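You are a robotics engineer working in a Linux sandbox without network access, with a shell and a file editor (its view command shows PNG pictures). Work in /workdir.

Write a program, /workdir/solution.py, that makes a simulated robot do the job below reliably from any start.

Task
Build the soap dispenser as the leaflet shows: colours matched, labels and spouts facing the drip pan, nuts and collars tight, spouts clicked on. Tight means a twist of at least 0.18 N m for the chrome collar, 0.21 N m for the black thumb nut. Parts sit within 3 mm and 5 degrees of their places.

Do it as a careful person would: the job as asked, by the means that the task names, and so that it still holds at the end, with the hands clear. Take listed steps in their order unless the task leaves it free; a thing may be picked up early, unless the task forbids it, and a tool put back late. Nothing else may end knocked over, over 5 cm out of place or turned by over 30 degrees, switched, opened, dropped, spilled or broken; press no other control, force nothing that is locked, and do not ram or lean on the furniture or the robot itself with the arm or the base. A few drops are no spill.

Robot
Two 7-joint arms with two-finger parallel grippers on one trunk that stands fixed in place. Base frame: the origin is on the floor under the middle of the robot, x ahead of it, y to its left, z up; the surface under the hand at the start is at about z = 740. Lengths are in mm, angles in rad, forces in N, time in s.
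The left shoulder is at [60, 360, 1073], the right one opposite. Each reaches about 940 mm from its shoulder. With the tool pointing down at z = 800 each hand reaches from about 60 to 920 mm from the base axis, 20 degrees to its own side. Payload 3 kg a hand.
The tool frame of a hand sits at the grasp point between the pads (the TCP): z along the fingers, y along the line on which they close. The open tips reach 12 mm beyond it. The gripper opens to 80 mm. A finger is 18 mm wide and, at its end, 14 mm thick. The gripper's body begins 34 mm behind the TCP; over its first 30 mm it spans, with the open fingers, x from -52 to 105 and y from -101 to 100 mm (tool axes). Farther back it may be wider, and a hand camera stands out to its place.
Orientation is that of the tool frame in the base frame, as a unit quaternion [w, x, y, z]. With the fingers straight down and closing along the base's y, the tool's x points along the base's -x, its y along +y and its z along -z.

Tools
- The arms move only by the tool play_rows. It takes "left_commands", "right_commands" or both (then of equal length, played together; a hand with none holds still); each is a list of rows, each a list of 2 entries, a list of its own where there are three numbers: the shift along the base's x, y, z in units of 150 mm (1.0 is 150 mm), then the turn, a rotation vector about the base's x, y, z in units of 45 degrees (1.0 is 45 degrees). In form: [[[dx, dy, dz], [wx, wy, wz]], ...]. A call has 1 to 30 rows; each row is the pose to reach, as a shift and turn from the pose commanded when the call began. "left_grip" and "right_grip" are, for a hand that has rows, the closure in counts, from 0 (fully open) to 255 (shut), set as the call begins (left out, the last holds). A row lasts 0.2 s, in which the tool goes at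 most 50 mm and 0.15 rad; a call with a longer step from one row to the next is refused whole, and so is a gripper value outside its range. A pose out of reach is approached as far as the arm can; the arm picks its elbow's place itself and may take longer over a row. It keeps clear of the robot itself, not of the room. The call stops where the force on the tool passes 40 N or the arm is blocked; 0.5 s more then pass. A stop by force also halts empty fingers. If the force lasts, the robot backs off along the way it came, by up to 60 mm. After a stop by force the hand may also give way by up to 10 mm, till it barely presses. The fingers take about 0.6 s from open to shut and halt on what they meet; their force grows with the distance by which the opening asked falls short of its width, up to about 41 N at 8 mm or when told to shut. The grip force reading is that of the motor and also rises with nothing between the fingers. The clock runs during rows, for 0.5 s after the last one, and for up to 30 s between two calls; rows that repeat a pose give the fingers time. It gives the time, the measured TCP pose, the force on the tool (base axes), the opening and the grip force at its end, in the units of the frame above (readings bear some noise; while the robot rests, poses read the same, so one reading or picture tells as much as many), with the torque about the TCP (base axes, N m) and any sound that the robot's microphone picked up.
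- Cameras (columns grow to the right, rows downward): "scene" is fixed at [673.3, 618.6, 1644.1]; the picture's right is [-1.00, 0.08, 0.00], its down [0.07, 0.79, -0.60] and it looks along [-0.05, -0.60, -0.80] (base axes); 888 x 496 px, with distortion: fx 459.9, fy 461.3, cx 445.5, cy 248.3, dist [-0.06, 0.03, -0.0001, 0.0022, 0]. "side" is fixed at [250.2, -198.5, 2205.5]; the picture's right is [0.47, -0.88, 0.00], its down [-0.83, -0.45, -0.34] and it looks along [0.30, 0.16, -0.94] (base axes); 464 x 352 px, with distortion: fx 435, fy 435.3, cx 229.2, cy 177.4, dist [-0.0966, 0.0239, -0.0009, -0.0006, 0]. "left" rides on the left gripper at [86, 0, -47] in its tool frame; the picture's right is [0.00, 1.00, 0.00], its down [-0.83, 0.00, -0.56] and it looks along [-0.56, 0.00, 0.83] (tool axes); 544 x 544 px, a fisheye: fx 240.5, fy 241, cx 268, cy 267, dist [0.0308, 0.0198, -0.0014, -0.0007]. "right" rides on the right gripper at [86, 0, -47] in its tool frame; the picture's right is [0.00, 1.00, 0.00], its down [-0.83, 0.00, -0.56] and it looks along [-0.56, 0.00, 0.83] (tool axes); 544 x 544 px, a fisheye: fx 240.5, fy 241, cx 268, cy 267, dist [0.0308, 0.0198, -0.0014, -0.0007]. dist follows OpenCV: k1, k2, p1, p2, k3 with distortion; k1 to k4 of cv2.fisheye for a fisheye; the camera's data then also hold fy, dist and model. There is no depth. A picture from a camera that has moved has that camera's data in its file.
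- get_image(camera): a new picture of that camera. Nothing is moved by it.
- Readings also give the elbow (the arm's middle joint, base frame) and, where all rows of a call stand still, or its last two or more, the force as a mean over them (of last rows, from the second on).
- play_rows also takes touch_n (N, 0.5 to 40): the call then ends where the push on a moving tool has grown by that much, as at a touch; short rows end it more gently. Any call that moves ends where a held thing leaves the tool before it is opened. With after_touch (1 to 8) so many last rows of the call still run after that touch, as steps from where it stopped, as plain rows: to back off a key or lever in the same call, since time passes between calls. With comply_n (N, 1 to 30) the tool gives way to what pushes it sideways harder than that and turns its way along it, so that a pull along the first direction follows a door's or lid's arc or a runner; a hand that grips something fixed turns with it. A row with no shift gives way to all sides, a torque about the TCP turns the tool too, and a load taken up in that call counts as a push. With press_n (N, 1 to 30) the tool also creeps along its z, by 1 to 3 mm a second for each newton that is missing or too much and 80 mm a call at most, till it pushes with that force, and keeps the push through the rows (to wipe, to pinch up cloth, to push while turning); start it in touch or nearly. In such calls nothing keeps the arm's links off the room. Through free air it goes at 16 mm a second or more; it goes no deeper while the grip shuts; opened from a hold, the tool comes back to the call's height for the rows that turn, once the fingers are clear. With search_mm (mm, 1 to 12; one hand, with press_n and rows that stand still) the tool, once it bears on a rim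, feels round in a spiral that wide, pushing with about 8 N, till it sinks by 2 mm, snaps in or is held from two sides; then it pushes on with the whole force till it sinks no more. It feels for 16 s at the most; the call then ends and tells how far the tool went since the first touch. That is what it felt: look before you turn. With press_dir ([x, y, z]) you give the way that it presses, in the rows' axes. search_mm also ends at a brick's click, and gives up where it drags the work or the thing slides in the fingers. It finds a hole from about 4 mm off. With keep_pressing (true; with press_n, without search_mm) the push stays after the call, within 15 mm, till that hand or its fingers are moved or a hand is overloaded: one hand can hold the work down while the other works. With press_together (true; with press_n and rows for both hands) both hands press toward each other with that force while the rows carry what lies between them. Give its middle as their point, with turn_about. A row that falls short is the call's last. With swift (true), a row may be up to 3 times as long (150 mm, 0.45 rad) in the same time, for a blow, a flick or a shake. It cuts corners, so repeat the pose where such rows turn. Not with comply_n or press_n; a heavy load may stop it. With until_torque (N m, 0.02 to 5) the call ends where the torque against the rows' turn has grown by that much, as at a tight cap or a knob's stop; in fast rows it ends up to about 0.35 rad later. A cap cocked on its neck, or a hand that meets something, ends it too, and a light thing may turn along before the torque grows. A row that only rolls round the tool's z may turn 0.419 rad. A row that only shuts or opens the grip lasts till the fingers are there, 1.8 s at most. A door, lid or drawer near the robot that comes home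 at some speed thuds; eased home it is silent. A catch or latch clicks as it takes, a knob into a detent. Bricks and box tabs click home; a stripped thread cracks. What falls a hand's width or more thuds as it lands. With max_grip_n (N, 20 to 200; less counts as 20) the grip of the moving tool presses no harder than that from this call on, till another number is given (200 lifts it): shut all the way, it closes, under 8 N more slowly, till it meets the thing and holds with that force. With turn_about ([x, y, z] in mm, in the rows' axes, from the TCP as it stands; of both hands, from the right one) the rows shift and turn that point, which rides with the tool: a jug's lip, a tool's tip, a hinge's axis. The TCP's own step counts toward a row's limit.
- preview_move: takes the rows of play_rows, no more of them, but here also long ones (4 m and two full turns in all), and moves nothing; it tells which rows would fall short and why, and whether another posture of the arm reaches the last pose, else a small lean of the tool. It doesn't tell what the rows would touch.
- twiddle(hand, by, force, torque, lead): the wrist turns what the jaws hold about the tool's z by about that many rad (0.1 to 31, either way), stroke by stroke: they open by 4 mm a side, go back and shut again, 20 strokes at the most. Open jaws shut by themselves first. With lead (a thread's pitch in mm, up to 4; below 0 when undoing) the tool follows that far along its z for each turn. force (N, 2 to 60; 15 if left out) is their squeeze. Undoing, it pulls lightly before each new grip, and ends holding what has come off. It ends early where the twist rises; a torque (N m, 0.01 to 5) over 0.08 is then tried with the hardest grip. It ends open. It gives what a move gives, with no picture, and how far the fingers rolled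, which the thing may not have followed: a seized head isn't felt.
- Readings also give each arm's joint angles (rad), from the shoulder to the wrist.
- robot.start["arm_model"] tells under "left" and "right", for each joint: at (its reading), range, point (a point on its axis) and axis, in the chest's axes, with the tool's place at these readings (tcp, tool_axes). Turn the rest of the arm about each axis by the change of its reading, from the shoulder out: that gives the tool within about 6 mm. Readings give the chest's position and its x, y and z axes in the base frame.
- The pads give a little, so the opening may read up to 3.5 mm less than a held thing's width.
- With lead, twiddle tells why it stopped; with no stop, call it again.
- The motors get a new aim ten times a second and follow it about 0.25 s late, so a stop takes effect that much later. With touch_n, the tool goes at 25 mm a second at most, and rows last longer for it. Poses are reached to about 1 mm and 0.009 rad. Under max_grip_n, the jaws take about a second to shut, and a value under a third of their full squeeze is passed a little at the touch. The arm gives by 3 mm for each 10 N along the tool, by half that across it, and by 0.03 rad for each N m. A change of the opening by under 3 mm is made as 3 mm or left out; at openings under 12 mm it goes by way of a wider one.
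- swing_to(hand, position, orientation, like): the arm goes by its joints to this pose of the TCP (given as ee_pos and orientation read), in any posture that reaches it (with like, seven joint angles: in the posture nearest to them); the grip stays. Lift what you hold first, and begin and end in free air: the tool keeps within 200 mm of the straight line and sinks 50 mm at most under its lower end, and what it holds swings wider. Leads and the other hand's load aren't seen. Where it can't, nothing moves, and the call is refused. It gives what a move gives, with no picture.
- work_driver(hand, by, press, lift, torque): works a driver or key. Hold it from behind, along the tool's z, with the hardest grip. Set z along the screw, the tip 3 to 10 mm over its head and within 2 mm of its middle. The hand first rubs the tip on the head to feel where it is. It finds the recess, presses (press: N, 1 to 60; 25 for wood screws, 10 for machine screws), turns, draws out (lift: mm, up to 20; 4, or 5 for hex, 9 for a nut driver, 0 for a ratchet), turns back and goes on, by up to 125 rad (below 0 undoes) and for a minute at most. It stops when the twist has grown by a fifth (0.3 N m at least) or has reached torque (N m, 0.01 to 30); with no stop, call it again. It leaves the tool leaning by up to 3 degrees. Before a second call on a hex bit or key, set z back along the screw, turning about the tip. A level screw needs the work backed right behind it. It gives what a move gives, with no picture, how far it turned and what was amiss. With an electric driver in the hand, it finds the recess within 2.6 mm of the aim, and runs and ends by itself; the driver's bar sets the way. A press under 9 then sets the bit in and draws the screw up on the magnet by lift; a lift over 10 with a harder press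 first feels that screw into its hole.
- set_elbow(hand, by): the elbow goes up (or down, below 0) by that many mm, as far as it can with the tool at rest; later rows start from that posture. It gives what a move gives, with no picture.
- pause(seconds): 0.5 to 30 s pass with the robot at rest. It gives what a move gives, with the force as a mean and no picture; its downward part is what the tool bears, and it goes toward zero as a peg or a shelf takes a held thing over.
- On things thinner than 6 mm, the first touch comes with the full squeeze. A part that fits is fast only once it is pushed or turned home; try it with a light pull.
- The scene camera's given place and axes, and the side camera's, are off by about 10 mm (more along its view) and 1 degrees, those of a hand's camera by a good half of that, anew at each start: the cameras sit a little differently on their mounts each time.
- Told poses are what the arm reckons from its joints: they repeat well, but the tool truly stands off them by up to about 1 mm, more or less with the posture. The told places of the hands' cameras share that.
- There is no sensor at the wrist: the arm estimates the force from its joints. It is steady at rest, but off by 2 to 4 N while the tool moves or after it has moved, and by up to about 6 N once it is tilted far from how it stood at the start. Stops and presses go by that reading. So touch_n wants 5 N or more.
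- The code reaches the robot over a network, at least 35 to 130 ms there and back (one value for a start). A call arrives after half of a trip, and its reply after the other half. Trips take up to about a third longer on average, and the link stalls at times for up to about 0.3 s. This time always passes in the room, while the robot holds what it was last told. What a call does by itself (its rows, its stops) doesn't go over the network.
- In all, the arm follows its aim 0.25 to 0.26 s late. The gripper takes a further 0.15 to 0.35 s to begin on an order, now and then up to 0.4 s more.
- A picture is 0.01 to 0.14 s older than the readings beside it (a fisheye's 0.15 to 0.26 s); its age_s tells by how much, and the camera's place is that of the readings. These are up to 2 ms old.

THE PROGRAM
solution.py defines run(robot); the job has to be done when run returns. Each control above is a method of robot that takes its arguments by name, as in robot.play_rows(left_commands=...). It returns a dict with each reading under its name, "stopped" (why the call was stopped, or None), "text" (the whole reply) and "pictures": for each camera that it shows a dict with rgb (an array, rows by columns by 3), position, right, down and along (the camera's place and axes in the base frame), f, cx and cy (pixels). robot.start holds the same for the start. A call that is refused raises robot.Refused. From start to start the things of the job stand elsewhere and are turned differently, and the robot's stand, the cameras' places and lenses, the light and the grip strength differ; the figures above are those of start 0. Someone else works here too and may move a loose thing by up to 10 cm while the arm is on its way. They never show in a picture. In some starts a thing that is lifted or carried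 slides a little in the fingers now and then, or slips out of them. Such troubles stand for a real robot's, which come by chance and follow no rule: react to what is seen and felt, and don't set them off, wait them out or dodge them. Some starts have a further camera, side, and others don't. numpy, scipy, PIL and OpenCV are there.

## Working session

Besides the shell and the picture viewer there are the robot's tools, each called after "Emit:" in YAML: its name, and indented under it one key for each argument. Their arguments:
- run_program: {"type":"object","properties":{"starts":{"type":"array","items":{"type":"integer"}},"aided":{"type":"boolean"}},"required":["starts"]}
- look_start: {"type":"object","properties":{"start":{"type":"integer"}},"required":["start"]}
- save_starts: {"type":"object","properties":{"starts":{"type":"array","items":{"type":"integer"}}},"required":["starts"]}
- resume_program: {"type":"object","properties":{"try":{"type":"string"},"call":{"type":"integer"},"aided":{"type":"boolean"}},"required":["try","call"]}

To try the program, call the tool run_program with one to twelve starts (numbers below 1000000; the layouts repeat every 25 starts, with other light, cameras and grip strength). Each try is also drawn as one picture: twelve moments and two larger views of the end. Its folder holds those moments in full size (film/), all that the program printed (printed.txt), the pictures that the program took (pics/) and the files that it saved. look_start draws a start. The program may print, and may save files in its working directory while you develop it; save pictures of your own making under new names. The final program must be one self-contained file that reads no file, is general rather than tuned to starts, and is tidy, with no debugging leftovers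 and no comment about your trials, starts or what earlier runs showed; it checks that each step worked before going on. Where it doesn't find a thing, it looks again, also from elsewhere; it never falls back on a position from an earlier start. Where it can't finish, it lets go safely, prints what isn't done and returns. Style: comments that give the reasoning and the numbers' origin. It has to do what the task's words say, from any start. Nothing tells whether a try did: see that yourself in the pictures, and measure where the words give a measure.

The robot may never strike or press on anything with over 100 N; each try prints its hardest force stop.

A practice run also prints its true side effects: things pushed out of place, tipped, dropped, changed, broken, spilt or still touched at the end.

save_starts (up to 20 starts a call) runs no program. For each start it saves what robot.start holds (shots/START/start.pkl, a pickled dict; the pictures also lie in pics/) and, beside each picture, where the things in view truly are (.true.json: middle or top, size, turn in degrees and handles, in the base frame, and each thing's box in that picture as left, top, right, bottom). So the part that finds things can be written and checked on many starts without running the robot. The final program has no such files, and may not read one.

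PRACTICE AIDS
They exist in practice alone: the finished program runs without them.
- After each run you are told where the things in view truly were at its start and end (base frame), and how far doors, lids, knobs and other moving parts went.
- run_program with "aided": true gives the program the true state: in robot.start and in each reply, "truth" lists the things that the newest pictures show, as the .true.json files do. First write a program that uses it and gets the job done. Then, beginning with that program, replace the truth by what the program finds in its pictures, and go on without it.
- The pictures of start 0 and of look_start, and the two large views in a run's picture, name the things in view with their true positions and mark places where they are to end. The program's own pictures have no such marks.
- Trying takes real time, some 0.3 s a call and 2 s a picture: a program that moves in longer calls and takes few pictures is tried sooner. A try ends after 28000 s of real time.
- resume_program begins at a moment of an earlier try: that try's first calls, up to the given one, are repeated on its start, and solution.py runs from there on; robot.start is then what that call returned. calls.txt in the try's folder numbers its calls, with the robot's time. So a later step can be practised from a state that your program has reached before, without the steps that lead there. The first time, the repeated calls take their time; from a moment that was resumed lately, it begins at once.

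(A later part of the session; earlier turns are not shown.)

```bash
cd /workdir && cat src/34_world.py
```

```text
# --------------------------------------------------------------------------------------------
# The robot's picture of the bench: which part is where.
# --------------------------------------------------------------------------------------------

# Doubts for fit(), in mm and degrees along and about x, y and z.
FLAT = (6, 6, 0.1, 0.05, 0.05, 8)          # it lies flat and may only have slid
FREE = (6, 6, 4, 6, 6, 8)
SNUG = (1.2, 1.2, 0.3, 0.3, 0.3, 1.5)      # it sits in its place, which leaves it a little play
CLOSE_UP = (9, 7, 5, 4, 3, 2, 1.5)         # reaches for fit(), in pixels, when the camera is near


class Part:
    def __init__(self, kind, colour=None, y=0.0):
        self.kind, self.shape, self.y = KINDS[kind], KINDS[kind].shape, y
        self.tone = colour or self.kind.tone
        self.name = f"{colour} {kind}" if colour else kind
        self.T = None                      # its pose; None while that isn't known
        self.last = None                   # where it was last known to be
        self.host = self.on_host = None    # the part that it goes on, and its place in that one's frame
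        self.fitted = False                # whether the hand felt it go into its place
        self.placed = self.tight = False   # whether it was seen there, and is screwed or clicked fast
        self.thread = THREADS[kind].sink if kind in THREADS else 0.0
        self.turned = 0.0                  # how far it has been screwed on
        self.retried = False               # whether its place has been measured anew
        self.misses = []                   # tool poses with which something went wrong
        self.ghosts = []                   # places where the fingers did not find it
        self.lose()

    def lose(self):
        self.last, self.T, self.placed = self.last if self.T is None else self.T, None, False
        self.views = []                    # the pictures that its pose is from
        self.inspected = False             # whether those were taken from close by, from several sides
        # Until its label is found: for each place where that may be, what was seen there.
        self.faces = None if self.kind.label is None else np.zeros((4, 2))

    def find(self, T, views):
        """Of the poses with the same outline, the one is taken that is turned least from the last."""
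        self.T, self.views = min(T @ self.kind.likes, key=lambda like: 0 if self.last is None else apart(like, self.last)[1]), views

    def off(self, T):
        """By how much a pose differs from the part's own, where that is most."""
        return np.linalg.norm(place(T, self.kind.skin) - place(self.T, self.kind.skin), axis=1).max()

    @property
    def done(self):
        return self.placed and (self.tight or not self.thread)

    @property
    def seat(self):
        """Its place; until it is tight, on top of its thread."""
        host = self.host.T if self.host.placed else self.host.seat
        if self.host.kind.name == "flask":                       # it may stand a little askew in its pocket
            host = pose(host[:3, 3], self.host.seat[:3, :3])
        return host @ self.on_host @ shift(0, 0, 0 if self.tight else self.thread)

    @property
    def sits(self):
        """Whether it is in its place as nearly as pictures tell; a thread may still be undone."""
        seat, fold = self.seat, self.kind.fold
        x, y, z = place(inverse(seat), self.T[:3, 3])
        yaw = wrap(fold * heading((inverse(seat) @ self.T)[:3, 0])) / max(fold, 1)
        return self.upright and np.hypot(x, y) < 2.5 and -2.5 - self.thread * (not self.tight) < z < 2.5 and abs(yaw) < 4 and self.faces is None

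    @property
    def upright(self):
        return self.T[2, 2] > np.cos(np.radians(4))

    @property
    def middle(self):
        return place(self.T, self.kind.middle)

    @property
    def solids(self):
        return self.shape.solids.at(self.T)


class World:
    def __init__(self):
        self.mat = types.SimpleNamespace(shape=mat_shape(), T=None)
        self.bench = bench_shape().solids
        self.leaflet, self.base, self.pan, self.grid, self.bar = map(Part, ("leaflet", "base", "pan", "grid", "bar"))
        self.tiles, self.flasks, self.spouts = ([Part(kind, colour, y) for colour, y in POCKETS.items()]
                                                for kind in ("tile", "flask", "spout"))
        self.pumps, self.collars = ([Part(kind) for _ in POCKETS] for kind in ("pump", "collar"))
        self.nuts = [Part("nut"), Part("nut")]
        # In the order in which they are looked for: what is easy to tell comes first.
        self.parts = [self.base, self.bar, self.leaflet, *self.tiles, *self.pumps, *self.flasks, self.pan,
                      self.grid, *self.spouts, *self.nuts, *self.collars]
        self.reliefs = {}

    def known(self, *without):
        return [part for part in self.parts if part.T is not None and part not in without]

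    def solids(self, *without):
        return sum((part.solids for part in self.known(*without)), self.bench.at(self.mat.T))

    @contextlib.contextmanager
    def supposing(self, poses):
        """For a while, take parts to be at other poses, or (None) not to be there at all."""
        before = {part: part.T for part in poses}
        for part in poses:
            part.T = poses[part]
        yield
        for part in poses:
            part.T = before[part]

    def loose(self, *without):
        return [part for part in self.known(self.leaflet, *without) if not part.placed]

    def holders(self, part):
        """The part's poses in the free holders for its kind."""
        poses = [self.mat.T @ shift(at) for at in HOLDERS.get(part.kind.name, ())]
        return [T for T in poses if all(np.linalg.norm(other.middle - place(T, part.kind.middle)) > 25 for other in self.known(part))]

    def locked(self, part):
        """Whether a part is held fast by a thread or a click, its own or that of a part over it."""
        over = {"flask": self.nuts, "bar": self.nuts, "pump": [collar for collar in self.collars if collar.host is part.host]}
        return any(other.tight for other in over.get(part.kind.name, [part]))

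    def relief(self, *without):
        """The relief of all that is known; that of the bench and the last one made are kept."""
        key = b"".join(part.T.tobytes() for part in self.known(*without))
        if self.reliefs.get("key") != key:
            if self.reliefs.get("mat") is not self.mat.T:
                self.reliefs.update(mat=self.mat.T, bench=Relief(self.bench.at(self.mat.T)).z)
            loose = sum((part.solids for part in self.known(*without)), Solids())
            self.reliefs.update(key=key, all=Relief(loose, self.reliefs["bench"]))
        return self.reliefs["all"]

    def ground(self, *without):
        """The height on which a thing may rest at given points: the relief without its thin walls."""
        level = cv2.morphologyEx(self.relief(*without).z, cv2.MORPH_OPEN, np.ones((11, 11)))
        return Relief(Solids(), np.maximum(level, TABLE)).at

    def best_views(self, part, T, views, count=6):
        """The views that show a part at this pose largest."""
        others, points = self.solids(part), place(T, part.shape.edges[::len(part.shape.edges) // 12 + 1, :3])
        worth = [(view.sees(points) & ~others.hide(points, view.eye, -1)).mean()
                 / np.linalg.norm(points.mean(0) - view.eye) ** 2 for view in views]
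        return [views[k] for k in np.argsort(worth)[::-1][:count] if worth[k] > 0.1 * max(worth)]

    def witness(self, part, T, views):
        """From 0 for no sign of a part at this pose to 1 for every edge in its place; and how much
        of its edges is in view, in points as seen from 200 mm."""
        others = self.solids(part)
        agreement, weight = np.sum([(0, 0)] + [view.evidence(part.shape, T, others, part.tone) for view in views], axis=0)
        return agreement / (weight + 3), weight

    def evidence(self, part, T, views):
        return self.witness(part, T, views)[0]

    def refine(self, part, T, views, doubt, reaches=(5, 4, 3, 2, 1.5), axes=np.eye(3)):
        """Fit a part from a guess some mm off. Gives (evidence, pose)."""
        others = self.solids(part)
        if part.tone in HUES and doubt[0] > 3:                   # the edge of a colour is found from farther off
            T = fit(part.shape, T, views, others, doubt, pose(place(T, part.kind.middle), axes), (14, 10, 7), part.tone)
        T = fit(part.shape, T, views, others, doubt, pose(place(T, part.kind.middle), axes), reaches)
        return self.evidence(part, T, views), T

    def move(self, part, T):
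        """Note that a part has moved, with all that sits on it."""
        for other in self.known():
            if other.placed and other.host is part:
                self.move(other, T @ inverse(part.T) @ other.T)
        part.T = T

    def refine_base(self, views):
        """Fit the base together with all that sits on it, which hides much of it. Gives (evidence, pose)."""
        whole, placed = Shape(), [part for part in self.known() if part.placed]
        for part in placed:
            whole.join(part.shape, inverse(self.base.T) @ part.T)
        others = self.solids(*placed)
        T = fit(whole, self.base.T, views, others, FLAT, reaches=CLOSE_UP)
        agreement, weight = np.sum([view.evidence(whole, T, others) for view in views], axis=0)
        return agreement / (weight + 3), T

    def label_shares(self, part, views):
        """For each place where a part's label may be: how much of it was seen bare, and at all."""
        shares, others = np.zeros((4, 2)), self.solids(part)
        for (k, face), view in itertools.product(enumerate(part.T @ part.kind.likes), views):
            points = place(face, part.kind.label)
            sight = view.eye - points.mean((0, 1))
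            square_on, uv, points = -face[:3, 0] @ unit(sight), view.project(points), points.reshape(-1, 3)
            weight = (view.sees(points) & ~others.hide(points, view.eye, 3)) * square_on * 200 ** 2 / (sight @ sight)
            if part.kind.name == "flask" and square_on > 0.25:
                shares[k] += np.mean(weight * sample(view.tones[part.tone], uv).ravel() / 255), weight.mean()
            elif part.kind.name == "tile" and weight.min() > 0.9:                # only close-ups show its letters
                # White letters make the colour's paleness go up and down along the row: by 0.045 or
                # more, against 0.02 on a bare face.
                rgb = sample(view.image, uv).mean(0)
                paleness = rgb.min(1) / (rgb.max(1) + 1)
                rough = np.std(paleness - ndimage.gaussian_filter1d(paleness, 3))
                shares[k] += weight.mean() * np.array([np.exp(-(rough / 0.027) ** 2), 1])
        return shares

    def find_label(self, part, views):
        """Turn a part's pose to put the label where it is likeliest. That is sure once the label is
        seen, or three of its four places are seen bare."""
        likes = part.kind.likes
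        bare, weight = (faces := part.faces + self.label_shares(part, views)).T
        # A label shows under a sixth of the flask's colour; a bare face, even with glare, over a quarter.
        share = np.where(weight > 0.08, bare / (weight + 1e-9), 0.23)
        turned = np.array([apart(part.T @ like, part.T if part.last is None else part.last)[1] for like in likes])
        best = likes[np.argmin(share + 1e-5 * turned)]
        part.T, part.faces = part.T @ best, faces[[np.abs(likes - best @ like).sum((1, 2)).argmin() for like in likes]]
        if share.min() < 0.2 or (share > 0.26).sum() == 3:
            part.faces = None

    def examine(self, part, T, views, ground):
        """Fit a part as lying flat and, on uneven ground, also as leaning. Gives (evidence, pose)."""
        skin, middle = place(T, part.kind.skin), place(T, part.kind.middle)
        heights = ground(middle + (skin - middle) * 1.2)
        heights = heights[heights < skin[:, 2].min() + 25]
        if not len(heights):
            return 0.0, T
        results = [self.refine_resting(part, shift(0, 0, z - skin[:, 2].min()) @ T, views, ground, FLAT)
                   for z in {np.percentile(heights, share, method="nearest") for share in (30, 70)}]
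        if np.ptp(heights) > 3:
            results.append(self.refine_resting(part, settle(part.kind, T, ground), views, ground))
        if part.last is not None and (self.relief(part).at(skin) - ground(skin)).max() > 3:      # it fell on thin walls
            results.append(self.refine_resting(part, settle(part.kind, T, self.relief(part).at), views, ground))
        return max(results, key=lambda result: result[0])

    def refine_resting(self, part, T, views, ground, doubt=FREE):
        """Fit a part that has to end on the ground, neither over nor in it, and leaning by under 50
        degrees. A fit that is free in all six ways has to do a little better than a flat one."""
        evidence, T = self.refine(part, T, views, doubt)
        skin = place(T, part.kind.skin)
        floating = np.percentile(skin[:, 2] - self.relief(part).at(skin, 1), 1)
        sunk = np.percentile(ground(skin, -3) - skin[:, 2], 98)
        toppled = part.kind.nearest_rest(T)[2, :3] @ T[2, :3] < 0.64
        return evidence - 0.02 * (doubt is FREE) - 0.03 * max(floating - 2, 0) - 0.08 * max(sunk - 2, 0) - toppled, T

    def polish(self, part, evidence, T, views, ground):
        """A fit can catch on the wrong edges: try again from around it while that helps."""
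        for _ in range(3):
            rest = part.kind.nearest_rest(T)
            R, middle = T @ inverse(rest), place(T, part.kind.middle)
            along, across = np.ptp(place(rest, part.kind.skin), axis=0)[:2] / 12 + 4
            hops = [shift(k * along, 0, 0) for k in (1, -1)] + [shift(0, k * across, 0) for k in (1, -1)]
            if part.kind.looks or rest[2, 2] < 0.9:
                hops += [turn(Z, k * min(25, 800 / part.kind.radius)) for k in (1, -1)]
            level = shift(middle) @ swing(R[:3, 2], Z) @ pose(axes=R[:3, :3])
            results = [self.examine(part, level @ hop @ pose(axes=rest[:3, :3]) @ shift(-part.kind.middle), views, ground)
                       for hop in hops]
            if R[2, 2] < 0.99:
                results += [self.refine_resting(part, about(middle, turn(axis, k)) @ T, views, ground)
                            for axis in (X, Y) for k in (0, 10, -10)]
            best = max(results, key=lambda result: result[0])
            if best[0] < evidence + 0.015:
                break
            evidence, T = best
        return evidence, T

    def caught(self, part, views):
        """Fits for a part that was last over a holder or its own place: in it, or caught on top of it."""
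        entry = part.kind.entry
        for T in self.holders(part) + ([part.seat] if part.host and part.host.placed else []):
            if np.linalg.norm((T - part.last)[:2, 3]) < 100 and (near := self.best_views(part, T, views)):
                for height, doubt in ((0, FLAT), (0, FREE), (entry / 2, FREE), (entry, FREE)):
                    evidence, fitted = self.refine(part, raised(T, height), near, doubt)
                    # An empty place has some edges like the part's own, so it takes more to count.
                    yield evidence - 0.05 - 0.03 * (doubt is FREE), fitted, near

    def search(self, parts, views, low, high, strict=1.0):
        """Look for lost parts between two corners (x, y); those that are found get their pose."""
        ground = self.ground()
        flat = Layers(views, low, high, ground)
        # A part that leans on a step has its foot on the lower ground beside it.
        lowest = lambda cells: ndimage.minimum_filter(ground(cells), 29)
        stepped = Layers(views, low, high, lowest)
        by_a_step = np.ptp([f(flat.cells[..., 2], 15) for f in (ndimage.minimum_filter, ndimage.maximum_filter)], axis=0) > 3
        for part in parts:
            kind, results = part.kind, []

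            def merit(result):
                evidence, T, _ = result
                return evidence - 0.06 * sum(np.linalg.norm(place(T, kind.middle) - ghost) < 8 for ghost in part.ghosts)

            def consider(layers, rest, count, fitter, allowed=True):
                span = 360 if rest[2, 2] ** 2 < 0.99 else 360 / kind.looks if kind.looks else 1
                # The turn between two tries moves the part's end by under two cells.
                yaws = np.arange(0, span, min(200 / kind.radius, 12))
                seeds = [seed for seed in layers.find(part.shape, rest, yaws, part.tone, 14, allowed)
                         if not self.collides(part, seed[1], 0.12)]
                for score, T in seeds[:count]:
                    near = self.best_views(part, T, views)
                    if near and score > 0.4 * seeds[0][0]:
                        evidence, T = fitter(part, T, near, ground)
                        if not self.collides(part, T):
                            # It is likeliest upright, and not on top of something else.
                            perched = place(T, kind.skin)[:, 2].min() > TABLE + MAT + 3
                            results.append((evidence - 0.03 * (1 - T[2, 2]) - 0.12 * perched * (part.last is None), T, near))
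                results.sort(key=merit, reverse=True)

            if part.last is not None and (near := self.best_views(part, part.last, views)):
                evidence, T = self.refine_resting(part, part.last, near, ground)
                results += [] if self.collides(part, T) else [(evidence, T, near)]
            for rest in kind.unheld:
                consider(flat, rest, 4 if rest[2, 2] > 0.9 else 2, self.examine)
            if not results or merit(results[0]) < kind.seen + 0.15:
                if kind.radius < 45:
                    for degrees, axis in itertools.product((22, 44, 66), (X, -X, Y, -Y) if kind.looks else (X,)):
                        consider(stepped, kind.resting(turn(axis, degrees)), 2, self.refine_resting, by_a_step)
                else:                      # a long part may bridge two things as high as the base
                    consider(flat, raised(kind.unheld[0], 12), 2, self.examine)
            if results and results[0][0] > 0.5 * kind.seen:
                results[0] = *self.polish(part, *results[0], ground), results[0][2]
            if part.last is not None:
                results += self.caught(part, views)
            if results and merit(best := max(results, key=merit)) > strict * kind.seen:
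                part.find(*best[1:])

    def collides(self, part, T, share=0.04):
        """Whether more than a share of a part at this pose would be inside others, or it is off the table."""
        bench = self.bench.at(self.mat.T)
        others = sum((other.solids for other in self.known(part)), bench.only(slice(2, None)))
        skin = place(T, part.kind.skin[::len(part.kind.skin) // 150 + 1])
        on_table = bench.only([0]).distance(np.r_[skin.mean(0)[:2], TABLE - 1][None])[0] < 0
        distance = others.distance(skin)
        middles = np.reshape([other.middle for other in self.known(part)], (-1, 3))
        swallows = (part.shape.solids.at(T).distance(middles) < -4).any()
        return not on_table or swallows or (distance < -1).mean() > share or (distance < 1).mean() > 0.4 + share

    def find_mat(self, views):
        """Roughly, as the place where a teal rectangle of its size fits best. Gives how well, up to 1."""
        cells = np.stack(np.meshgrid(np.arange(350, 1250, 5.0), np.arange(-950, 950, 5.0), [TABLE + MAT], indexing="ij"), -1)[:, :, 0]
        teal, total = np.zeros((2, *cells.shape[:2]), np.float32)
        for view in views:
            weight = view.sees(cells.reshape(-1, 3), 4).reshape(total.shape) * (400 / np.linalg.norm(cells - view.eye, axis=-1)) ** 4
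            teal, total = teal + weight * sample(view.tones["teal"], view.project(cells)) / 255, total + weight
        teal, best = (teal / (total + 0.003)).astype(np.float32), 0
        patch = np.stack(np.meshgrid(*[np.arange(-460, 461, 5.0)] * 2, [-1], indexing="ij"), -1).reshape(-1, 3)
        for yaw in range(-15, 16, 3):
            distance = self.mat.shape.solids.at(turn(Z, yaw)).distance(patch).reshape(185, 185)
            # Teal counts most just inside the rim, and against it just outside.
            pattern = np.where(distance < 0, 1 + 2 * (distance > -25), -3 * (distance < 25))
            score = cv2.filter2D(teal, -1, (pattern / pattern[distance < 0].sum()).astype(np.float32), borderType=cv2.BORDER_CONSTANT)
            if score.max() > best:
                best, self.mat.T = score.max(), shift(cells.reshape(-1, 3)[score.argmax()]) @ turn(Z, yaw)
        return best

    def find_leaflet(self, views):
        """Its print, slid down the slope to the table, falls on the line of its foot."""
        behind = place(self.mat.T, (260, 0, 80))
        views = [view for view in views if np.linalg.norm(view.project(behind) - view.centre) < 190]
        x, y, z = place(inverse(self.mat.T), triangulate(views)).T
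        foot = x - (z + MAT) / np.tan(np.radians(60))
        keep = (foot > 150) & (foot < 300) & (z > 10) & (np.abs(y) < 400)
        if keep.sum() > 20:
            slope, at_middle = siegelslopes(foot[keep], y[keep])
            middle = np.percentile(y[keep & (np.abs(foot - slope * y - at_middle) < 4)], [1, 99]).mean()
            self.leaflet.T = self.mat.T @ shift(at_middle + slope * middle, middle, -MAT) @ turn(Z, -np.degrees(np.arctan(slope)))


def settle(kind, T, ground):
    """Let a part down onto uneven ground: tip it, with its top kept in place, while its middle sinks."""
    skin = kind.skin[::len(kind.skin) // 400 + 1]
    top = place(T, kind.middle)
    top[2] = place(T, skin)[:, 2].max()
    for limit in (0.15, 0.15, 0.08, 0.03):
        points = place(T, skin)
        arm, room = points - points.mean(0), points[:, 2] - ground(points)
        keep = room > -12                  # what is higher than that stands beside it, not under it
        if not keep.any():
            break
        sink, *tip = linprog([1, 0, 0], -np.c_[room * 0 + 1, arm[:, 1], -arm[:, 0]][keep], room[keep],
                             bounds=[(None, None), (-limit, limit), (-limit, limit)]).x
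        T = about(np.r_[top[:2], points[:, 2].mean()] if limit < 0.1 else top, screw(np.r_[0, 0, 0, tip, 0])) @ T
        T = shift(0, 0, points[:, 2].mean() + sink - place(T, skin)[:, 2].mean()) @ T
    return T
```

```bash
cd /workdir && cat src/30_vision.py src/32_search.py && cat dev/70_dev.py dev/75_exp.py mk.sh dev/sub.py
```

```text
# --------------------------------------------------------------------------------------------
# Seeing: pictures of the hand cameras, and fitting models to the edges in them.
# --------------------------------------------------------------------------------------------

# Hue (degrees), how far from it still counts, and the least saturation.
HUES = {"teal": (178, 24, 0.16), "orange": (28, 13, 0.36), "green": (128, 27, 0.22), "purple": (272, 35, 0.2)}
TONES = [*HUES, "black"]


def sample(image, uv):
    uv = np.asarray(uv, np.float32)
    return cv2.remap(image, uv[..., 0], uv[..., 1], cv2.INTER_LINEAR)


class Camera:
    """What is learnt about a hand's camera: how it sits on its mount, how far its arm stands off
    the told poses, and its colour cast."""

    def __init__(self):
        self.nominal, self.mount, self.drift, self.whites = None, np.eye(4), np.eye(4), []

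    def balance(self, rgb):
        """Scale the colours so that the table, the largest pale thing in view, is a neutral 180."""
        pixels = rgb[::6, ::6].reshape(-1, 3).astype(np.float32)
        pale = pixels[pixels.min(1) > np.percentile(pixels.min(1), 88)]
        if len(self.whites) < 9:                                 # close-ups show too little table
            self.whites.append(np.median(pale, axis=0))
        return rgb * (180 / np.median(self.whites, axis=0)).astype(np.float32)


class View:
    """One picture of a fisheye camera."""

    def __init__(self, picture, camera, tool, gap):
        # The camera is rigid with the tool, so its place follows from the tool's: the fingers and
        # what they hold then always stand at the same place in the picture.
        if camera.nominal is None:
            axes = Rotation.from_matrix(np.transpose([picture[k] for k in ("right", "down", "along")]))
            camera.nominal = inverse(tool) @ pose(picture["position"], axes.as_matrix())
        self.told, self.camera = tool @ camera.nominal, camera
        self.focal, self.centre = np.array([picture["f"], picture["fy"]]), np.array([picture["cx"], picture["cy"]])
        self.dist = [*picture["dist"][::-1], 1]
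        self.tool, self.hand = tool, hand_solids(gap).only(slice(0, 5)).at(tool)
        self.image = cv2.GaussianBlur(camera.balance(picture["rgb"]), (0, 0), 0.6)
        # Most of a picture is smooth, so the median step between pixels is the grain.
        middle = self.image[100:300, 100:440]
        self.grain = max(float(np.median(np.linalg.norm(np.diff(middle, axis=0), axis=-1))), 1.5)
        hue, saturation, value = cv2.split(cv2.cvtColor(cv2.GaussianBlur(self.image, (0, 0), 0.8), cv2.COLOR_RGB2HSV))
        tones = [np.clip((spread - np.abs(wrap(hue - middle))) / 8 + 0.5, 0, 1)
                 * np.clip((saturation - least) / 0.1 + 0.5, 0, 1) * np.clip(value / 15 - 1, 0, 1)
                 for middle, spread, least in HUES.values()]
        tones.append(np.clip((85 - value) / 25, 0, 1) * np.clip((0.35 - saturation) / 0.1, 0, 1))
        self.tones = {name: (255 * t).astype(np.uint8) for name, t in zip(TONES, tones)}

    def moved(self, tool):
        """The same camera with its open hand at another pose, to tell what it would see there."""
        view = copy.copy(self)
        view.told, view.hand = tool @ self.camera.nominal, hand_solids(80).only(slice(0, 5)).at(tool)
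        return view

    @property
    def T(self):
        return self.camera.drift @ self.told @ self.camera.mount

    @property
    def eye(self):
        return self.T[:3, 3]

    def project(self, points):
        c = place(inverse(self.T), points)
        r = np.hypot(c[..., 0], c[..., 1]) + 1e-9
        angle = np.arctan2(r, c[..., 2])
        scale = angle * np.polyval(self.dist, np.minimum(angle, 1.6) ** 2) / r
        return c[..., :2] * scale[..., None] * self.focal + self.centre

    def rays(self, uv):
        """Sight lines in the camera's own axes."""
        q = (uv - self.centre) / self.focal
        angle = bent = np.linalg.norm(q, axis=-1, keepdims=True) + 1e-12
        for _ in range(6):
            angle = bent / np.polyval(self.dist, angle ** 2)
        return np.concatenate([q * np.sin(angle) / bent, np.cos(angle)], -1)

    def sees(self, points, margin=1.5):
        """Which points lie inside the picture's circle and are not behind the hand."""
        uv = self.project(points)
        size = np.array(self.image.shape[1::-1])
        inside = (np.linalg.norm(uv - self.centre, axis=-1) < 1.18 * self.focal[0]) & ((uv > 5) & (uv < size - 6)).all(-1)
        inside[inside] = ~self.hand.hide(points[inside], self.eye, margin)
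        return inside

    def contour(self, shape, T, others):
        """The shape's visible edge points, with their pixels, directions there and outward normals.
        The other solids may hide it; None says that nothing does, not even the hand."""
        points, tangent, outward, outline, _ = shape.contour(T, self.eye)
        keep = np.ones(len(points), bool)
        if others is not None:
            keep = self.sees(points)
            keep[keep] = ~(shape.solids.at(T) + others).hide(points[keep], self.eye)
        points, uv = points[keep], self.project(points[keep])
        along = self.project(points + 0.3 * tangent[keep]) - uv
        # An edge seen end on has many points in few pixels: they count for less.
        weight = np.minimum(np.linalg.norm(along, axis=1) / 0.3, 1)
        along = unit(along)
        across = np.stack([-along[:, 1], along[:, 0]], 1)
        across[((self.project(points + 0.3 * outward[keep]) - uv) * across).sum(1) < 0] *= -1
        return points, uv, along, across, outline[keep], weight

    def match(self, shape, T, others, reach, tone=None):
        """Look across each model edge for an edge in the picture, within reach (pixels).

        Returns the model points, the planes through the eye and the edges found (as normals in
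        the camera's axes), and weights. With a tone, only edges where that tone ends count.
        """
        points, uv, along, across, outline, weight = self.contour(shape, T, others)
        if not len(points):
            return points, points, weight
        steps = np.arange(-reach - 1, reach + 1.01, 0.5)
        image = self.image if tone is None else self.tones[tone]
        profile = sum(sample(image, uv[:, None] + across[:, None] * steps[:, None] + k * along[:, None])
                      .astype(np.float32) for k in (-1.5, 0, 1.5)) / 3
        fall = profile[:, :-2] - profile[:, 2:]
        slope = np.linalg.norm(fall, axis=-1) / self.grain if tone is None else fall * outline[:, None] / 8
        peak = (slope[:, 1:-1] >= slope[:, 2:]) & (slope[:, 1:-1] > slope[:, :-2]) & (slope[:, 1:-1] > 1.5)
        merit = peak * np.clip(slope[:, 1:-1], 0, 16) ** 0.7 * np.exp(-0.5 * (steps[2:-2] / (0.6 * reach)) ** 2)
        i = np.flatnonzero(peak.any(1))
        j = merit[i].argmax(1) + 1
        before, at, after = slope[i, j - 1], slope[i, j], slope[i, j + 1]
        found = uv[i] + across[i] * (steps[j + 1] + 0.25 * (before - after) / (before - 2 * at + after - 1e-6))[:, None]
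        planes = unit(np.cross(self.rays(found), self.rays(found + 0.5 * along[i])))
        return points[i], planes, weight[i] * np.minimum(at / 6, 1)

    def residuals(self, points, planes):
        """Pixels between model points and the edges found, and how these change with a small
        screw motion of the points in the base frame, and of the camera in its own."""
        local = place(inverse(self.T), points)
        normal = planes * self.focal[0] / np.linalg.norm(local, axis=1, keepdims=True)
        world = normal @ self.T[:3, :3].T
        return (local * normal).sum(1), np.hstack([world, np.cross(points, world)]), -np.hstack([normal, np.cross(local, normal)])

    def evidence(self, shape, T, others, tone=None):
        """How well the picture bears the shape out: (sum of agreement, sum of weights).

        An edge that runs the model's way counts up to +1, one across it -1, so that clutter gives 0.
        """
        points, uv, along, across, outline, weight = self.contour(shape, T, others)
        if not len(points):
            return 0.0, 0.0
        spots = uv[:, None] + across[:, None] * np.array([-0.6, 0, 0.6])[:, None]
        a, b = (((sample(self.image, spots + 0.7 * d[:, None]) - sample(self.image, spots - 0.7 * d[:, None])) ** 2)
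                .sum(-1).mean(-1) for d in (across, along))
        agreement = (a - b) / (a + b + (4 * self.grain) ** 2)
        if tone:
            inside = sample(self.tones[tone], uv[:, None] + across[:, None] * np.array([-2.5, -1.2, 2.0])[:, None]) / 255
            agreement *= np.where(outline, inside[:, :2].max(1), inside.max(1))
        weight = weight * (200 / np.linalg.norm(points - self.eye, axis=1)) ** 2
        return float(agreement @ weight), float(weight.sum())


def robust_step(residual, slopes, weight, prior, offset, scale):
    """The step that best removes the residuals, with outliers set aside and a prior held to."""
    step = np.zeros(len(offset))
    for _ in range(5):
        w = weight / (1 + ((residual + slopes @ step) / scale) ** 2) ** 2
        step = -np.linalg.solve(slopes.T @ (slopes * w[:, None]) + prior, slopes.T @ (w * residual) + prior @ offset)
    return step


def lever(frame):
    """Turns a small screw motion in the frame's axes, about its origin, into one in the base frame."""
    R, p = frame[:3, :3], frame[:3, 3]
    return np.block([[R, np.cross(p, R.T).T], [np.zeros((3, 3)), R]])


def stiffness(doubt):
    """The prior for doubts given in mm and degrees."""
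    return np.diag(1 / np.r_[doubt[:3], np.radians(doubt[3:])] ** 2)


def fit(shape, T, views, others, doubt, frame=None, reaches=(5, 4, 3, 2, 1.5), tone=None):
    """Refine a pose. The doubt in it is given along and about the axes of the frame."""
    frame = shift(T[:3, 3]) if frame is None else frame
    moved = np.eye(4)
    for reach in reaches:
        now = frame @ moved @ inverse(frame) @ T
        rows = []
        for view in views:
            points, planes, weight = view.match(shape, now, others, reach, tone)
            residual, slopes, _ = view.residuals(points, planes)
            rows.append((residual, slopes @ lever(frame), weight))
        moved = screw(robust_step(*map(np.concatenate, zip(*rows)), stiffness(doubt), unscrew(moved), 0.3 * reach)) @ moved
    return frame @ moved @ inverse(frame) @ T


def calibrate(views, things, others, reaches, tone=None, mounts=True):
    """Fit the cameras' mounts and the arms' drifts together with the places of things that lie flat."""
    cameras = list({view.camera: None for view in views})
    n, m = len(things), len(cameras)
    # The task puts a hand's camera about 6 mm and half a degree off, and the tool 1 mm.
    doubts = ([(50, 50, 1e-3, 1e-3, 1e-3, 20)] * n + [(3, 3, 3, 0.3, 0.3, 0.3)] * m
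              + [(0.3, 0.3, 0.3, 0.02, 0.02, 0.02)] * m)
    prior = np.diag(np.concatenate([np.diag(stiffness(d)) for d in doubts]))
    middle = shift(things[0].T[:3, 3])
    for reach in reaches:
        rows = []
        for (k, thing), view in itertools.product(enumerate(things), views):
            points, planes, weight = view.match(thing.shape, thing.T, others(thing), reach, tone)
            residual, by_motion, by_mount = view.residuals(points, planes)
            slopes, c = np.zeros((len(points), n + 2 * m, 6)), cameras.index(view.camera)
            slopes[:, k] = by_motion @ lever(shift(thing.T[:3, 3]))
            slopes[:, n + c], slopes[:, n + m + c] = by_mount * mounts, -by_motion @ lever(middle)
            rows.append((residual, slopes.reshape(-1, 6 * len(doubts)), weight))
        so_far = ([np.zeros(6)] * n + [unscrew(c.mount) * mounts for c in cameras]
                  + [unscrew(inverse(middle) @ c.drift @ middle) for c in cameras])
        steps = robust_step(*map(np.concatenate, zip(*rows)), prior, np.concatenate(so_far), 0.3 * reach)
        steps = [screw(step) for step in steps.reshape(-1, 6)]
        for thing, step in zip(things, steps):
            thing.T = about(thing.T[:3, 3], step) @ thing.T
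        for c, camera in enumerate(cameras):
            camera.mount = camera.mount @ steps[n + c]
            camera.drift = about(middle[:3, 3], steps[n + m + c]) @ camera.drift


def centre_on_pads(camera, views):
    """Correct a camera's place by its view of the pads, which the arm's own errors don't touch."""
    shifts = []
    for view in views:
        if view.camera is camera:
            tool = camera.drift @ view.tool
            seen = fit(pads_shape(), tool, [view], None, (3, 3, 3, 1e-3, 1e-3, 1e-3), reaches=(8, 6, 4, 3, 2))
            shifts.append((tool - seen)[:3, 3] @ view.T[:3, :3])
    camera.mount = camera.mount @ shift(np.median(shifts, axis=0))


def distance_to(cells):
    """For each cell of a map, how far the nearest of the marked cells is."""
    return cv2.distanceTransform((~cells).astype(np.uint8), cv2.DIST_L2, 5)


class Relief:
    """The height of the topmost solid over each square millimetre of the table."""

    LOW, SIZE = np.array([380, -900]), np.array([800, 1700])

    def __init__(self, solids, under=None):
        self.z = np.zeros(self.SIZE, np.float32) if under is None else under.copy()
        for k, (frame, half) in enumerate(zip(solids.frames, solids.halves)):
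            span = np.abs(frame[:2, :3]) @ half + 1
            x, y = (np.arange(*np.clip([int(c - s - low), int(c + s - low) + 2], 0, size))
                    for c, s, low, size in zip(frame[:2, 3], span, self.LOW, self.SIZE))
            if len(x) and len(y):
                cells = self.z[x[0]:x[-1] + 1, y[0]:y[-1] + 1]
                tops = np.stack(np.meshgrid(x + self.LOW[0], y + self.LOW[1], [2000.0], indexing="ij"), -1).reshape(-1, 3)
                enter, leave = solids.only([k]).cut(tops, tops - 2000 * Z, 0)
                np.maximum(cells, np.where(enter < leave, 2000 * (1 - enter), 0).reshape(cells.shape), out=cells)
        self.widened = {0: self.z}

    def at(self, points, margin=0):
        """The greatest height within the margin of each point; for a margin below 0, the least."""
        if margin not in self.widened:
            disc = cv2.getStructuringElement(cv2.MORPH_ELLIPSE, (2 * abs(margin) + 1,) * 2)
            self.widened[margin] = (cv2.dilate if margin > 0 else cv2.erode)(self.z, disc)
        x, y = (np.clip(points[..., k] - self.LOW[k] + 0.5, 0, self.SIZE[k] - 1).astype(np.int32) for k in (0, 1))
        return self.widened[margin][x, y]


class Layers:
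    """The views laid onto surfaces at given heights over the ground, to find things by their top view.

    An edge that truly lies at such a height falls on the same cells in all views, and others don't.
    A cell holds the edge's strength and its doubled direction as a complex number.
    """

    STEP = 2.0

    def __init__(self, views, low, high, ground):
        self.views, self.low, self.levels = views, np.array(low, float), {}
        self.cells = np.stack(np.meshgrid(*(np.arange(a, b, self.STEP) for a, b in zip(low, high)), [0.0], indexing="ij"), -1)[:, :, 0]
        self.cells[..., 2] = ground(self.cells)
        z = self.cells[..., 2].astype(np.float32)
        self.even = cv2.morphologyEx(z, cv2.MORPH_GRADIENT, np.ones((3, 3))) < 3

    def level(self, height, tone):
        if height not in self.levels:
            size = self.cells.shape[:2]
            edges, tones, total = np.zeros(size, np.complex64), np.zeros((len(TONES), *size), np.float32), np.zeros(size, np.float32)
            for view in self.views:
                first, last = (np.clip((view.eye[:2] + d - self.low) / self.STEP, 0, size).astype(int) for d in ((-480, -380), (480, 380)))
                if (last - first).min() < 8:
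                    continue
                window = np.s_[first[0]:last[0], first[1]:last[1]]
                points = self.cells[window] + height * Z
                few = points[2::4, 2::4]
                distance = np.linalg.norm(view.eye - few, axis=-1)
                weight = view.sees(few.reshape(-1, 3), 4).reshape(distance.shape) * (200 * np.maximum(view.eye[2] - few[..., 2], 0) / distance ** 2) ** 2
                weight = cv2.resize(weight.astype(np.float32), points.shape[1::-1])
                uv = view.project(points).astype(np.float32)
                image = sample(view.image, uv)
                gx, gy = cv2.Sobel(image, -1, 0, 1, scale=0.25), cv2.Sobel(image, -1, 1, 0, scale=0.25)
                xx, yy, xy = (cv2.transform(a * b, np.ones((1, 3))) for a, b in ((gx, gx), (gy, gy), (gx, gy)))
                edges[window] += weight * (xx - yy + 2j * xy) / (xx + yy + (8 * view.grain) ** 2)
                for k, name in enumerate(TONES):
                    tones[k][window] += weight * sample(view.tones[name], uv)
                total[window] += weight
            total += 0.1
            self.levels[height] = edges * self.even / total, (tones / total).astype(np.uint8)
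        edges, tones = self.levels[height]
        if tone:
            edges = edges * cv2.dilate(tones[TONES.index(tone)], np.ones((5, 5))) / np.float32(255)
        return [cv2.GaussianBlur(np.ascontiguousarray(c), (0, 0), 0.6) for c in (edges.real, edges.imag)]

    def find(self, shape, rest, yaws, tone, count, allowed=True):
        """The best places for a shape that rests so, as (score, pose), best first."""
        eye = np.array([3.0, 2.0, 1e4])
        points, tangent, *_ = shape.contour(rest, eye)
        keep = (np.abs(tangent[:, 2]) < 0.5) & ~shape.solids.at(rest).hide(points, eye)
        every = max(1, keep.sum() // 50)
        points, tangent = points[keep][::every], tangent[keep][::every]
        middle = (points.min(0) + points.max(0)) / 2 * [1, 1, 0]
        # Heights are put in steps of 4 mm, and only the five commonest are used.
        heights = 4 * np.round(points[:, 2] / 4)
        values, counts = np.unique(heights, return_counts=True)
        values = values[np.argsort(-counts)[:5]]
        heights = values[np.abs(heights[:, None] - values).argmin(1)]
        pad = int(np.linalg.norm((points - middle)[:, :2], axis=1).max() / self.STEP) + 2
        maps = {h: [np.pad(c, pad) for c in self.level(h, tone)] for h in values}
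        n, m = self.even.shape
        best, best_yaw = np.zeros((n, m), np.float32), np.zeros((n, m), np.float32)
        for yaw in yaws:
            score = np.zeros((n, m), np.float32)
            cells = np.round(place(turn(Z, yaw), points - middle)[:, :2] / self.STEP).astype(int) + pad
            for (i, j), angle, h in zip(cells, 2 * (np.arctan2(tangent[:, 1], tangent[:, 0]) + np.radians(yaw)), heights):
                for layer, factor in zip(maps[h], (-np.cos(angle), -np.sin(angle))):
                    cv2.scaleAdd(layer[i:i + n, j:j + m], factor / len(cells), score, score)
            best_yaw[score > best] = yaw
            np.maximum(best, score, out=best)
        peaks = np.argwhere((best == cv2.dilate(best, np.ones((9, 9)))) & (best > 0.04) & allowed)
        peaks = peaks[np.argsort(-best[tuple(peaks.T)])[:count]]
        floor = ndimage.median_filter(self.cells[..., 2], 3)
        return [(float(best[i, j]), shift(*self.cells[i, j, :2], floor[i, j]) @ turn(Z, best_yaw[i, j]) @ shift(-middle) @ rest)
                for i, j in peaks]


def triangulate(views):
    """Points of print and other texture that two of the views both show."""
    sift, points = cv2.SIFT_create(contrastThreshold=0.02), [np.zeros((0, 3))]
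    found = [(view, *sift.detectAndCompute(np.clip(view.image.mean(-1), 0, 255).astype(np.uint8), None)) for view in views]
    for (a, spots_a, marks_a), (b, spots_b, marks_b) in itertools.combinations(found, 2):
        pairs = [m for m, second in cv2.BFMatcher().knnMatch(marks_a, marks_b, 2) if m.distance < 0.8 * second.distance]
        ray_a = a.rays(np.reshape([spots_a[m.queryIdx].pt for m in pairs], (-1, 2))) @ a.T[:3, :3].T
        ray_b = b.rays(np.reshape([spots_b[m.trainIdx].pt for m in pairs], (-1, 2))) @ b.T[:3, :3].T
        normal, between_eyes = np.cross(ray_a, ray_b), b.eye - a.eye
        sine = np.linalg.norm(normal, axis=1) + 1e-9
        depth = (np.cross(between_eyes, ray_b) * normal).sum(1) / sine ** 2
        # Sight lines have to meet, at a fair angle, and beyond the fingers.
        good = (np.abs(normal @ between_eyes) < 1.5 * sine) & (sine > 0.14) & (depth > 130)
        points.append(a.eye + (ray_a * depth[:, None])[good])
    return np.concatenate(points)


# ---- development only
import pickle, sys, time, traceback
LOG = open('log.txt', 'w', buffering=1)
class Recorder:
    def __init__(s, robot): s.r, s.start, s.Refused, s.calls, s.truth, s.t, s.npic = robot, robot.start, robot.Refused, [], [], 0, 0
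    def __getattr__(s, name):
        def call(**k):
            if s.t > LIMIT: raise RuntimeError('time limit')
            try: r = getattr(s.r, name)(**k)
            except s.Refused as e: s.calls.append((name, k, str(e))); log('REFUSED', str(e)[:200]); raise
            q = dict(r); s.t = r.get('t', s.t)
            if q.get('pictures'):
                q['pictures'] = {c: dict(p, rgb=cv2.imencode('.png', p['rgb'], [cv2.IMWRITE_PNG_COMPRESSION, 1])[1]) for c, p in q['pictures'].items()}; s.npic += 1
            if r.get('truth') and name == 'get_image': s.truth = r['truth']
            s.calls.append((name, k, q)); return r
        return call
REC, LIMIT = None, 1900
def log(*a): print('%d|%.0f' % (len(REC.calls), REC.t), *a, file=LOG)
def f1(v): return ','.join('%.1f' % x for x in np.ravel(v))
def short(p): return ((p.tone or '')[:1] if p.tone in POCKETS else '') + p.kind.name
def terr(p, T):
    m = place(T, p.kind.middle); c = [np.array(t['centre']) - m for t in REC.truth if p.kind.name in t['name'] and (p.tone not in POCKETS or p.tone in t['name'])]
    return 'tru ' + f1(min(c, key=np.linalg.norm)) if c else ''
def wrap_(cls, name, after=None, before=None):
    f = getattr(cls, name)
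    def g(*a, **k):
        caller = sys._getframe(1).f_code.co_name; b = before(caller, *a, **k) if before else None
        r = f(*a, **k)
        if after: after(caller, b, r, *a, **k)
        return r
    setattr(cls, name, g)
def a_refine(caller, b, r, w, p, T, views, doubt, *a, **k):
    if caller not in ('refine_resting', 'caught'):
        log('  fit', caller, short(p), 'e%.2f' % r[0], 'd', f1(place(r[1], p.kind.middle) - place(T, p.kind.middle)), 'r', f1(np.degrees(rotation_vector(r[1] @ inverse(T)))), terr(p, r[1]), 'pic', REC.npic - 1)
        FITS.append((caller, w.parts.index(p), REC.npic - 1, T, r[1], r[0], [q.T for q in w.parts]))
FITS = []
wrap_(World, 'refine', a_refine)
def a_play(caller, b, r, arm, poses, gap=None, **k):
    d = arm.pose[:3, 3] - poses[-1][:3, 3]
    log('   ', arm.name[0], caller, len(poses), f1(arm.pose[:3, 3]), 'd', f1(d), 'a%.1f' % apart(arm.pose, poses[-1])[1], 'F', f1(arm.read('wrist_force')), 'Mz%.2f' % arm.read('ft_torque')[2], 'j%.3f' % arm.read('joint angles')[6], 'q' + f1(np.take(arm.read('joint angles'), (0, 1, 2, 4))), 'g%.1f/%.0f' % (arm.gap, arm.read('finger_force')), (r or '')[15:75], arm.readings['heard'].strip())
wrap_(Arm, 'play', a_play)
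def a_plan(caller, b, m, P, p, goal, aside=False, away=()):
    lean = lambda T: angle_between(T[:3, 2], -Z)
    log('PLAN', short(p), f1(p.middle), 't%.0f' % angle_between(p.T[:3, 2], Z), 'aside' * bool(aside), 'None' if m is None else '%s lean %.0f>%.0f w%.0f/%.0f %s cost %.1f' % (m.arm.name, lean(m.start @ m.grasp), lean(m.to @ m.grasp), m.width, m.opening, 'final' if m.final else 'to ' + f1(m.to[:2, 3]), m.cost))
wrap_(Planner, 'plan', a_plan)
def b_search(caller, w, parts, *a): return list(parts), time.process_time()
def a_search(caller, b, r, w, parts, views, *a):
    log('SEARCH', caller, '%.0fs' % (time.process_time() - b[1]), '; '.join(short(p) + (' None' if p.T is None else ' %s t%.0f e%.2f %s' % (f1(p.middle), angle_between(p.T[:3, 2], Z), w.evidence(p, p.T, w.best_views(p, p.T, views)), terr(p, p.T) if len(b[0]) < 5 else '')) for p in b[0]))
wrap_(World, 'search', a_search, b_search)
wrap_(World, 'find_mat', lambda c, b, r, w, v: log('MAT %.2f' % r, f1(w.mat.T[:2, 3]), heading(w.mat.T[:3, 0])))
wrap_(World, 'find_label', lambda c, b, r, w, f, v: log('LABEL', short(f), 'ok' if f.faces is None else f1(f.faces * 10)))
wrap_(World, 'witness', lambda c, b, r, w, p, *a: c != 'evidence' and log('  witness', short(p), f1(r)))
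wrap_(World, 'refine_base', lambda c, b, r, w, v: log('  base', c, 'e%.2f' % r[0], 'd', f1(r[1][:2, 3] - w.base.T[:2, 3]), 'r%.2f' % heading((r[1] @ inverse(w.base.T))[:3, 0]), f1(r[1][:2, 3]), 'pic', REC.npic - 1))
wrap_(World, 'label_shares', lambda c, b, r, w, p, v: c == 'verify' and log('  label', short(p), f1(r * 10)))
wrap_(Planner, 'push', lambda c, b, r, P, arm, p: log('PUSH', short(p), f1(p.middle), r and f1(r[1][:2, 3] - r[0][:2, 3])))
wrap_(Arm, 'straighten', lambda c, b, r, arm: log('STRAIGHTEN', arm.name, f1(arm.read('joint angles')), arm.readings['stopped']))
for n in ('measure_hosts', 'tighten', 'review', 'inspect', 'look_for_label', 'let_go', 'survey', 'make_room'):
    if hasattr(Job, n): wrap_(Job, n, None, lambda c, j, *a, n=n, **k: log(n.upper(), short(a[0]) if a and isinstance(a[0], Part) else ''))
wrap_(Job, 'stroke', lambda c, b, r, *a: log('TWIST %.0f %.2f' % r if r else 'TWIST none'))
_run, _print = run, print
def run(robot):
    global REC, print
    REC = Recorder(robot); t0 = time.time()
    def print(*a, **k):
        if 'file' not in k: log('PRINT', *a); a = ('%d|%.0f' % (len(REC.calls), REC.t), *a)
        _print(*a, **k)
    try: _run(REC)
    except Exception: _print(traceback.format_exc()[-900:]); log(traceback.format_exc())
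    finally:
        _print('t %.0f calls %d pics %d wall %.0f cpu %.0f' % (REC.t, len(REC.calls), REC.npic, time.time() - t0, time.process_time()))
        pickle.dump(dict(start=dict(robot.start), calls=REC.calls, fits=FITS), open('rec.pkl', 'wb'))

# ---- experiments
KEYS = {581.1: 0, 467.4: 1, 490.9: 2, 548.8: 3, 600.2: 4, 527.4: 5, 588.0: 6, 602.7: 7, 528.1: 8, 563.7: 9, 517.1: 10, 521.8: 11, 634.8: 12, 627.7: 13, 581.8: 14, 508.7: 15, 543.7: 16, 575.4: 17, 559.2: 18, 567.3: 19, 530.0: 20, 564.2: 21, 530.5: 22, 576.2: 23, 523.4: 24}
_build, _steps = Job.build, Job.steps
def only(*kinds): Job.steps = lambda j: [p for p in _steps(j) if p.kind.name in kinds]
def tr(j, arm, p):
    j.look(arm); t = [t for t in REC.truth if p.kind.name in t['name'] and (p.tone not in POCKETS or p.tone in t['name'])]
    return 'truth ' + (f1(np.array(t[0]['centre']) - place(p.seat, p.kind.middle)) + ' ' + str({k: v for k, v in t[0].items() if k not in ('centre', 'name', 'box', 'boxes')})[:130] if t else '-')
def trials(j, part, offsets, wide=3):
    j.find(part); move = j.next_move(part, False, [])
    j.look(move.arm, raised(move.start @ move.grasp, HOVER), move.opening)
    j.pick(part, move); arm = move.arm; spin = inverse(part.seat) @ move.to; entry = ENTRY[part.kind.name]
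    tool = part.seat @ spin @ inverse(arm.hold)
    j.look(arm, raised(tool, 35))
    for k, (dx, dy) in enumerate(offsets):
        aim = shift(dx, dy, 0) @ tool; t0 = REC.t
        arm.line(raised(aim, entry + 6), DESCENT); arm.play([raised(aim, entry + 1)] * 2)
        r = j.robot.play_rows(**{arm.name + '_commands': [[[0, 0, 0], [0, 0, 0]]] * 3}, press_n=8, search_mm=wide, press_dir=[0, 0, -1])
        j.readings.update(r)
        log('TRIAL', short(part), dx, dy, 'end', f1(arm.pose[:3, 3] - tool[:3, 3]), 'F', f1(arm.read('wrist_force')), '%.1fs' % (REC.t - t0), tr(j, arm, part), '|', r['stopped'], '|', [l for l in r['text'].split('\n') if not l.startswith(('left_', 'right_', 'chest', 't:'))])
        if k + 1 < len(offsets): arm.line(raised(arm.pose, 18), 10)
    j.release(arm); part.placed = True
    log('END', tr(j, arm, part))
def build(j):
    n = KEYS[j.robot.start['left_ee_pos'][0]]; w = j.world
    if n in (4, 10): only('flask', 'bar', 'nut'); return _build(j)
    if n in (2, 13, 17): only('flask', 'pump', 'collar', 'spout'); return _build(j)
    j.begin(); w.base.placed = True; j.steps()
    if n in (0, 7): GRIPS['tile'] = [grip((-2, 0, 22), 6, 44, ALONG_Y, 42, (12, 8))]
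    if n in (0, 7, 5):
        for t, o in zip(w.tiles, ([(0, 0), (0, 1.5), (0, -2.5)], [(1.5, 0), (-2.5, 0), (0, 0)], [(-1.5, -1.5), (1.5, 1.5), (1, -1)])): trials(j, t, o)
    if n == 3:
        for arm in j.arms:
            for f in (lambda: j.robot.set_elbow(hand=arm.name, by=300),):
                q, t0, T = arm.read('joint angles'), REC.t, arm.pose; r = f(); j.readings.update(r)
                log('ELBOW', q, arm.read('joint angles'), REC.t - t0, apart(T, arm.pose), r['text'][-300:])
            j.park(arm)
            q, t0, T = arm.read('joint angles'), REC.t, arm.pose
            r = j.robot.swing_to(hand=arm.name, position=arm.read('ee_pos'), orientation=arm.read('orientation'), like=[0, 0, 0, 2.4, 0, .9, 0]); j.readings.update(r)
            log('SWING', q, arm.read('joint angles'), REC.t - t0, apart(T, arm.pose), r['text'][-300:])
        trials(j, w.pan, [(0, 0), (0, 3), (3, 0), (-2.5, -2.5), (0, 0)], 4)
        trials(j, w.grid, [(0, 0), (0, 3), (3, 0), (-2.5, -2.5), (0, 0)], 4)
Job.build = build
LIMIT = 800
cd /workdir; cat src/*.py > solution.py; [ "$1" = final ] || cat dev/70_dev.py >> solution.py; python -m pyflakes solution.py 2>/dev/null | head; python -c "compile(open('solution.py').read(),'s','exec')"; wc -l solution.py
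def sub(f,a,b):
    f='/workdir/src/'+[x for x in __import__('os').listdir('/workdir/src') if x.startswith(str(f))][0]
    s=open(f).read(); assert s.count(a)==1,(f,a,s.count(a)); open(f,'w').write(s.replace(a,b))
```

```bash
cd /workdir && ls runs | tail -14; d=$(ls -d runs/*019*19 2>/dev/null | head -1); echo $d; grep -n "PLAN .spout\|PRINT" $d/log.txt | head -40
```

```text
018_start5
018_start7
019_start10
019_start11
019_start12
019_start13
019_start14
019_start15
019_start16
019_start17
019_start18
019_start19
019_start8
019_start9
runs/019_start19
287:237|498 PRINT nut: it is not where it was
718:597|1167 PLAN gspout 782.7,-531.9,759.4 t0  right lean 28>28 w24/40 final cost 6.6
736:612|1193 PLAN ospout 714.0,-355.2,759.5 t0  right lean 0>0 w24/40 final cost 1.1
759:632|1234 PLAN pspout 660.6,-576.1,749.1 t90 aside right lean 42>24 w69/80 to 630.6,-73.7 cost 16.1
768:640|1256 PRINT purple spout: the jaws shut to 0.0 mm, not 69.3
784:658|1300 PLAN pspout 628.1,-559.9,749.0 t90 aside right lean 28>50 w69/80 to 644.6,-75.9 cost 16.2
793:665|1317 PRINT purple spout: the jaws shut to 22.6 mm, not 69.3
807:684|1367 PLAN pspout 609.0,-554.8,752.8 t123 aside right lean 19>14 w69/80 to 669.5,140.7 cost 25.4
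827:704|1420 PLAN pspout 690.5,127.3,757.6 t90 aside left lean 42>36 w69/80 to 632.7,-73.9 cost 15.8
836:711|1435 PRINT purple spout: the jaws shut to 0.0 mm, not 69.3
849:727|1474 PLAN pspout 673.0,77.9,757.1 t90 aside left lean 28>38 w69/80 to 630.6,-73.7 cost 16.1
863:739|1496 PLAN pspout 634.6,-97.3,759.5 t0  right lean 0>0 w24/40 final cost 0.2
874:752|1534 PLAN pspout 630.3,-97.1,759.7 t0  right lean 0>0 w24/40 final cost 0.3
```

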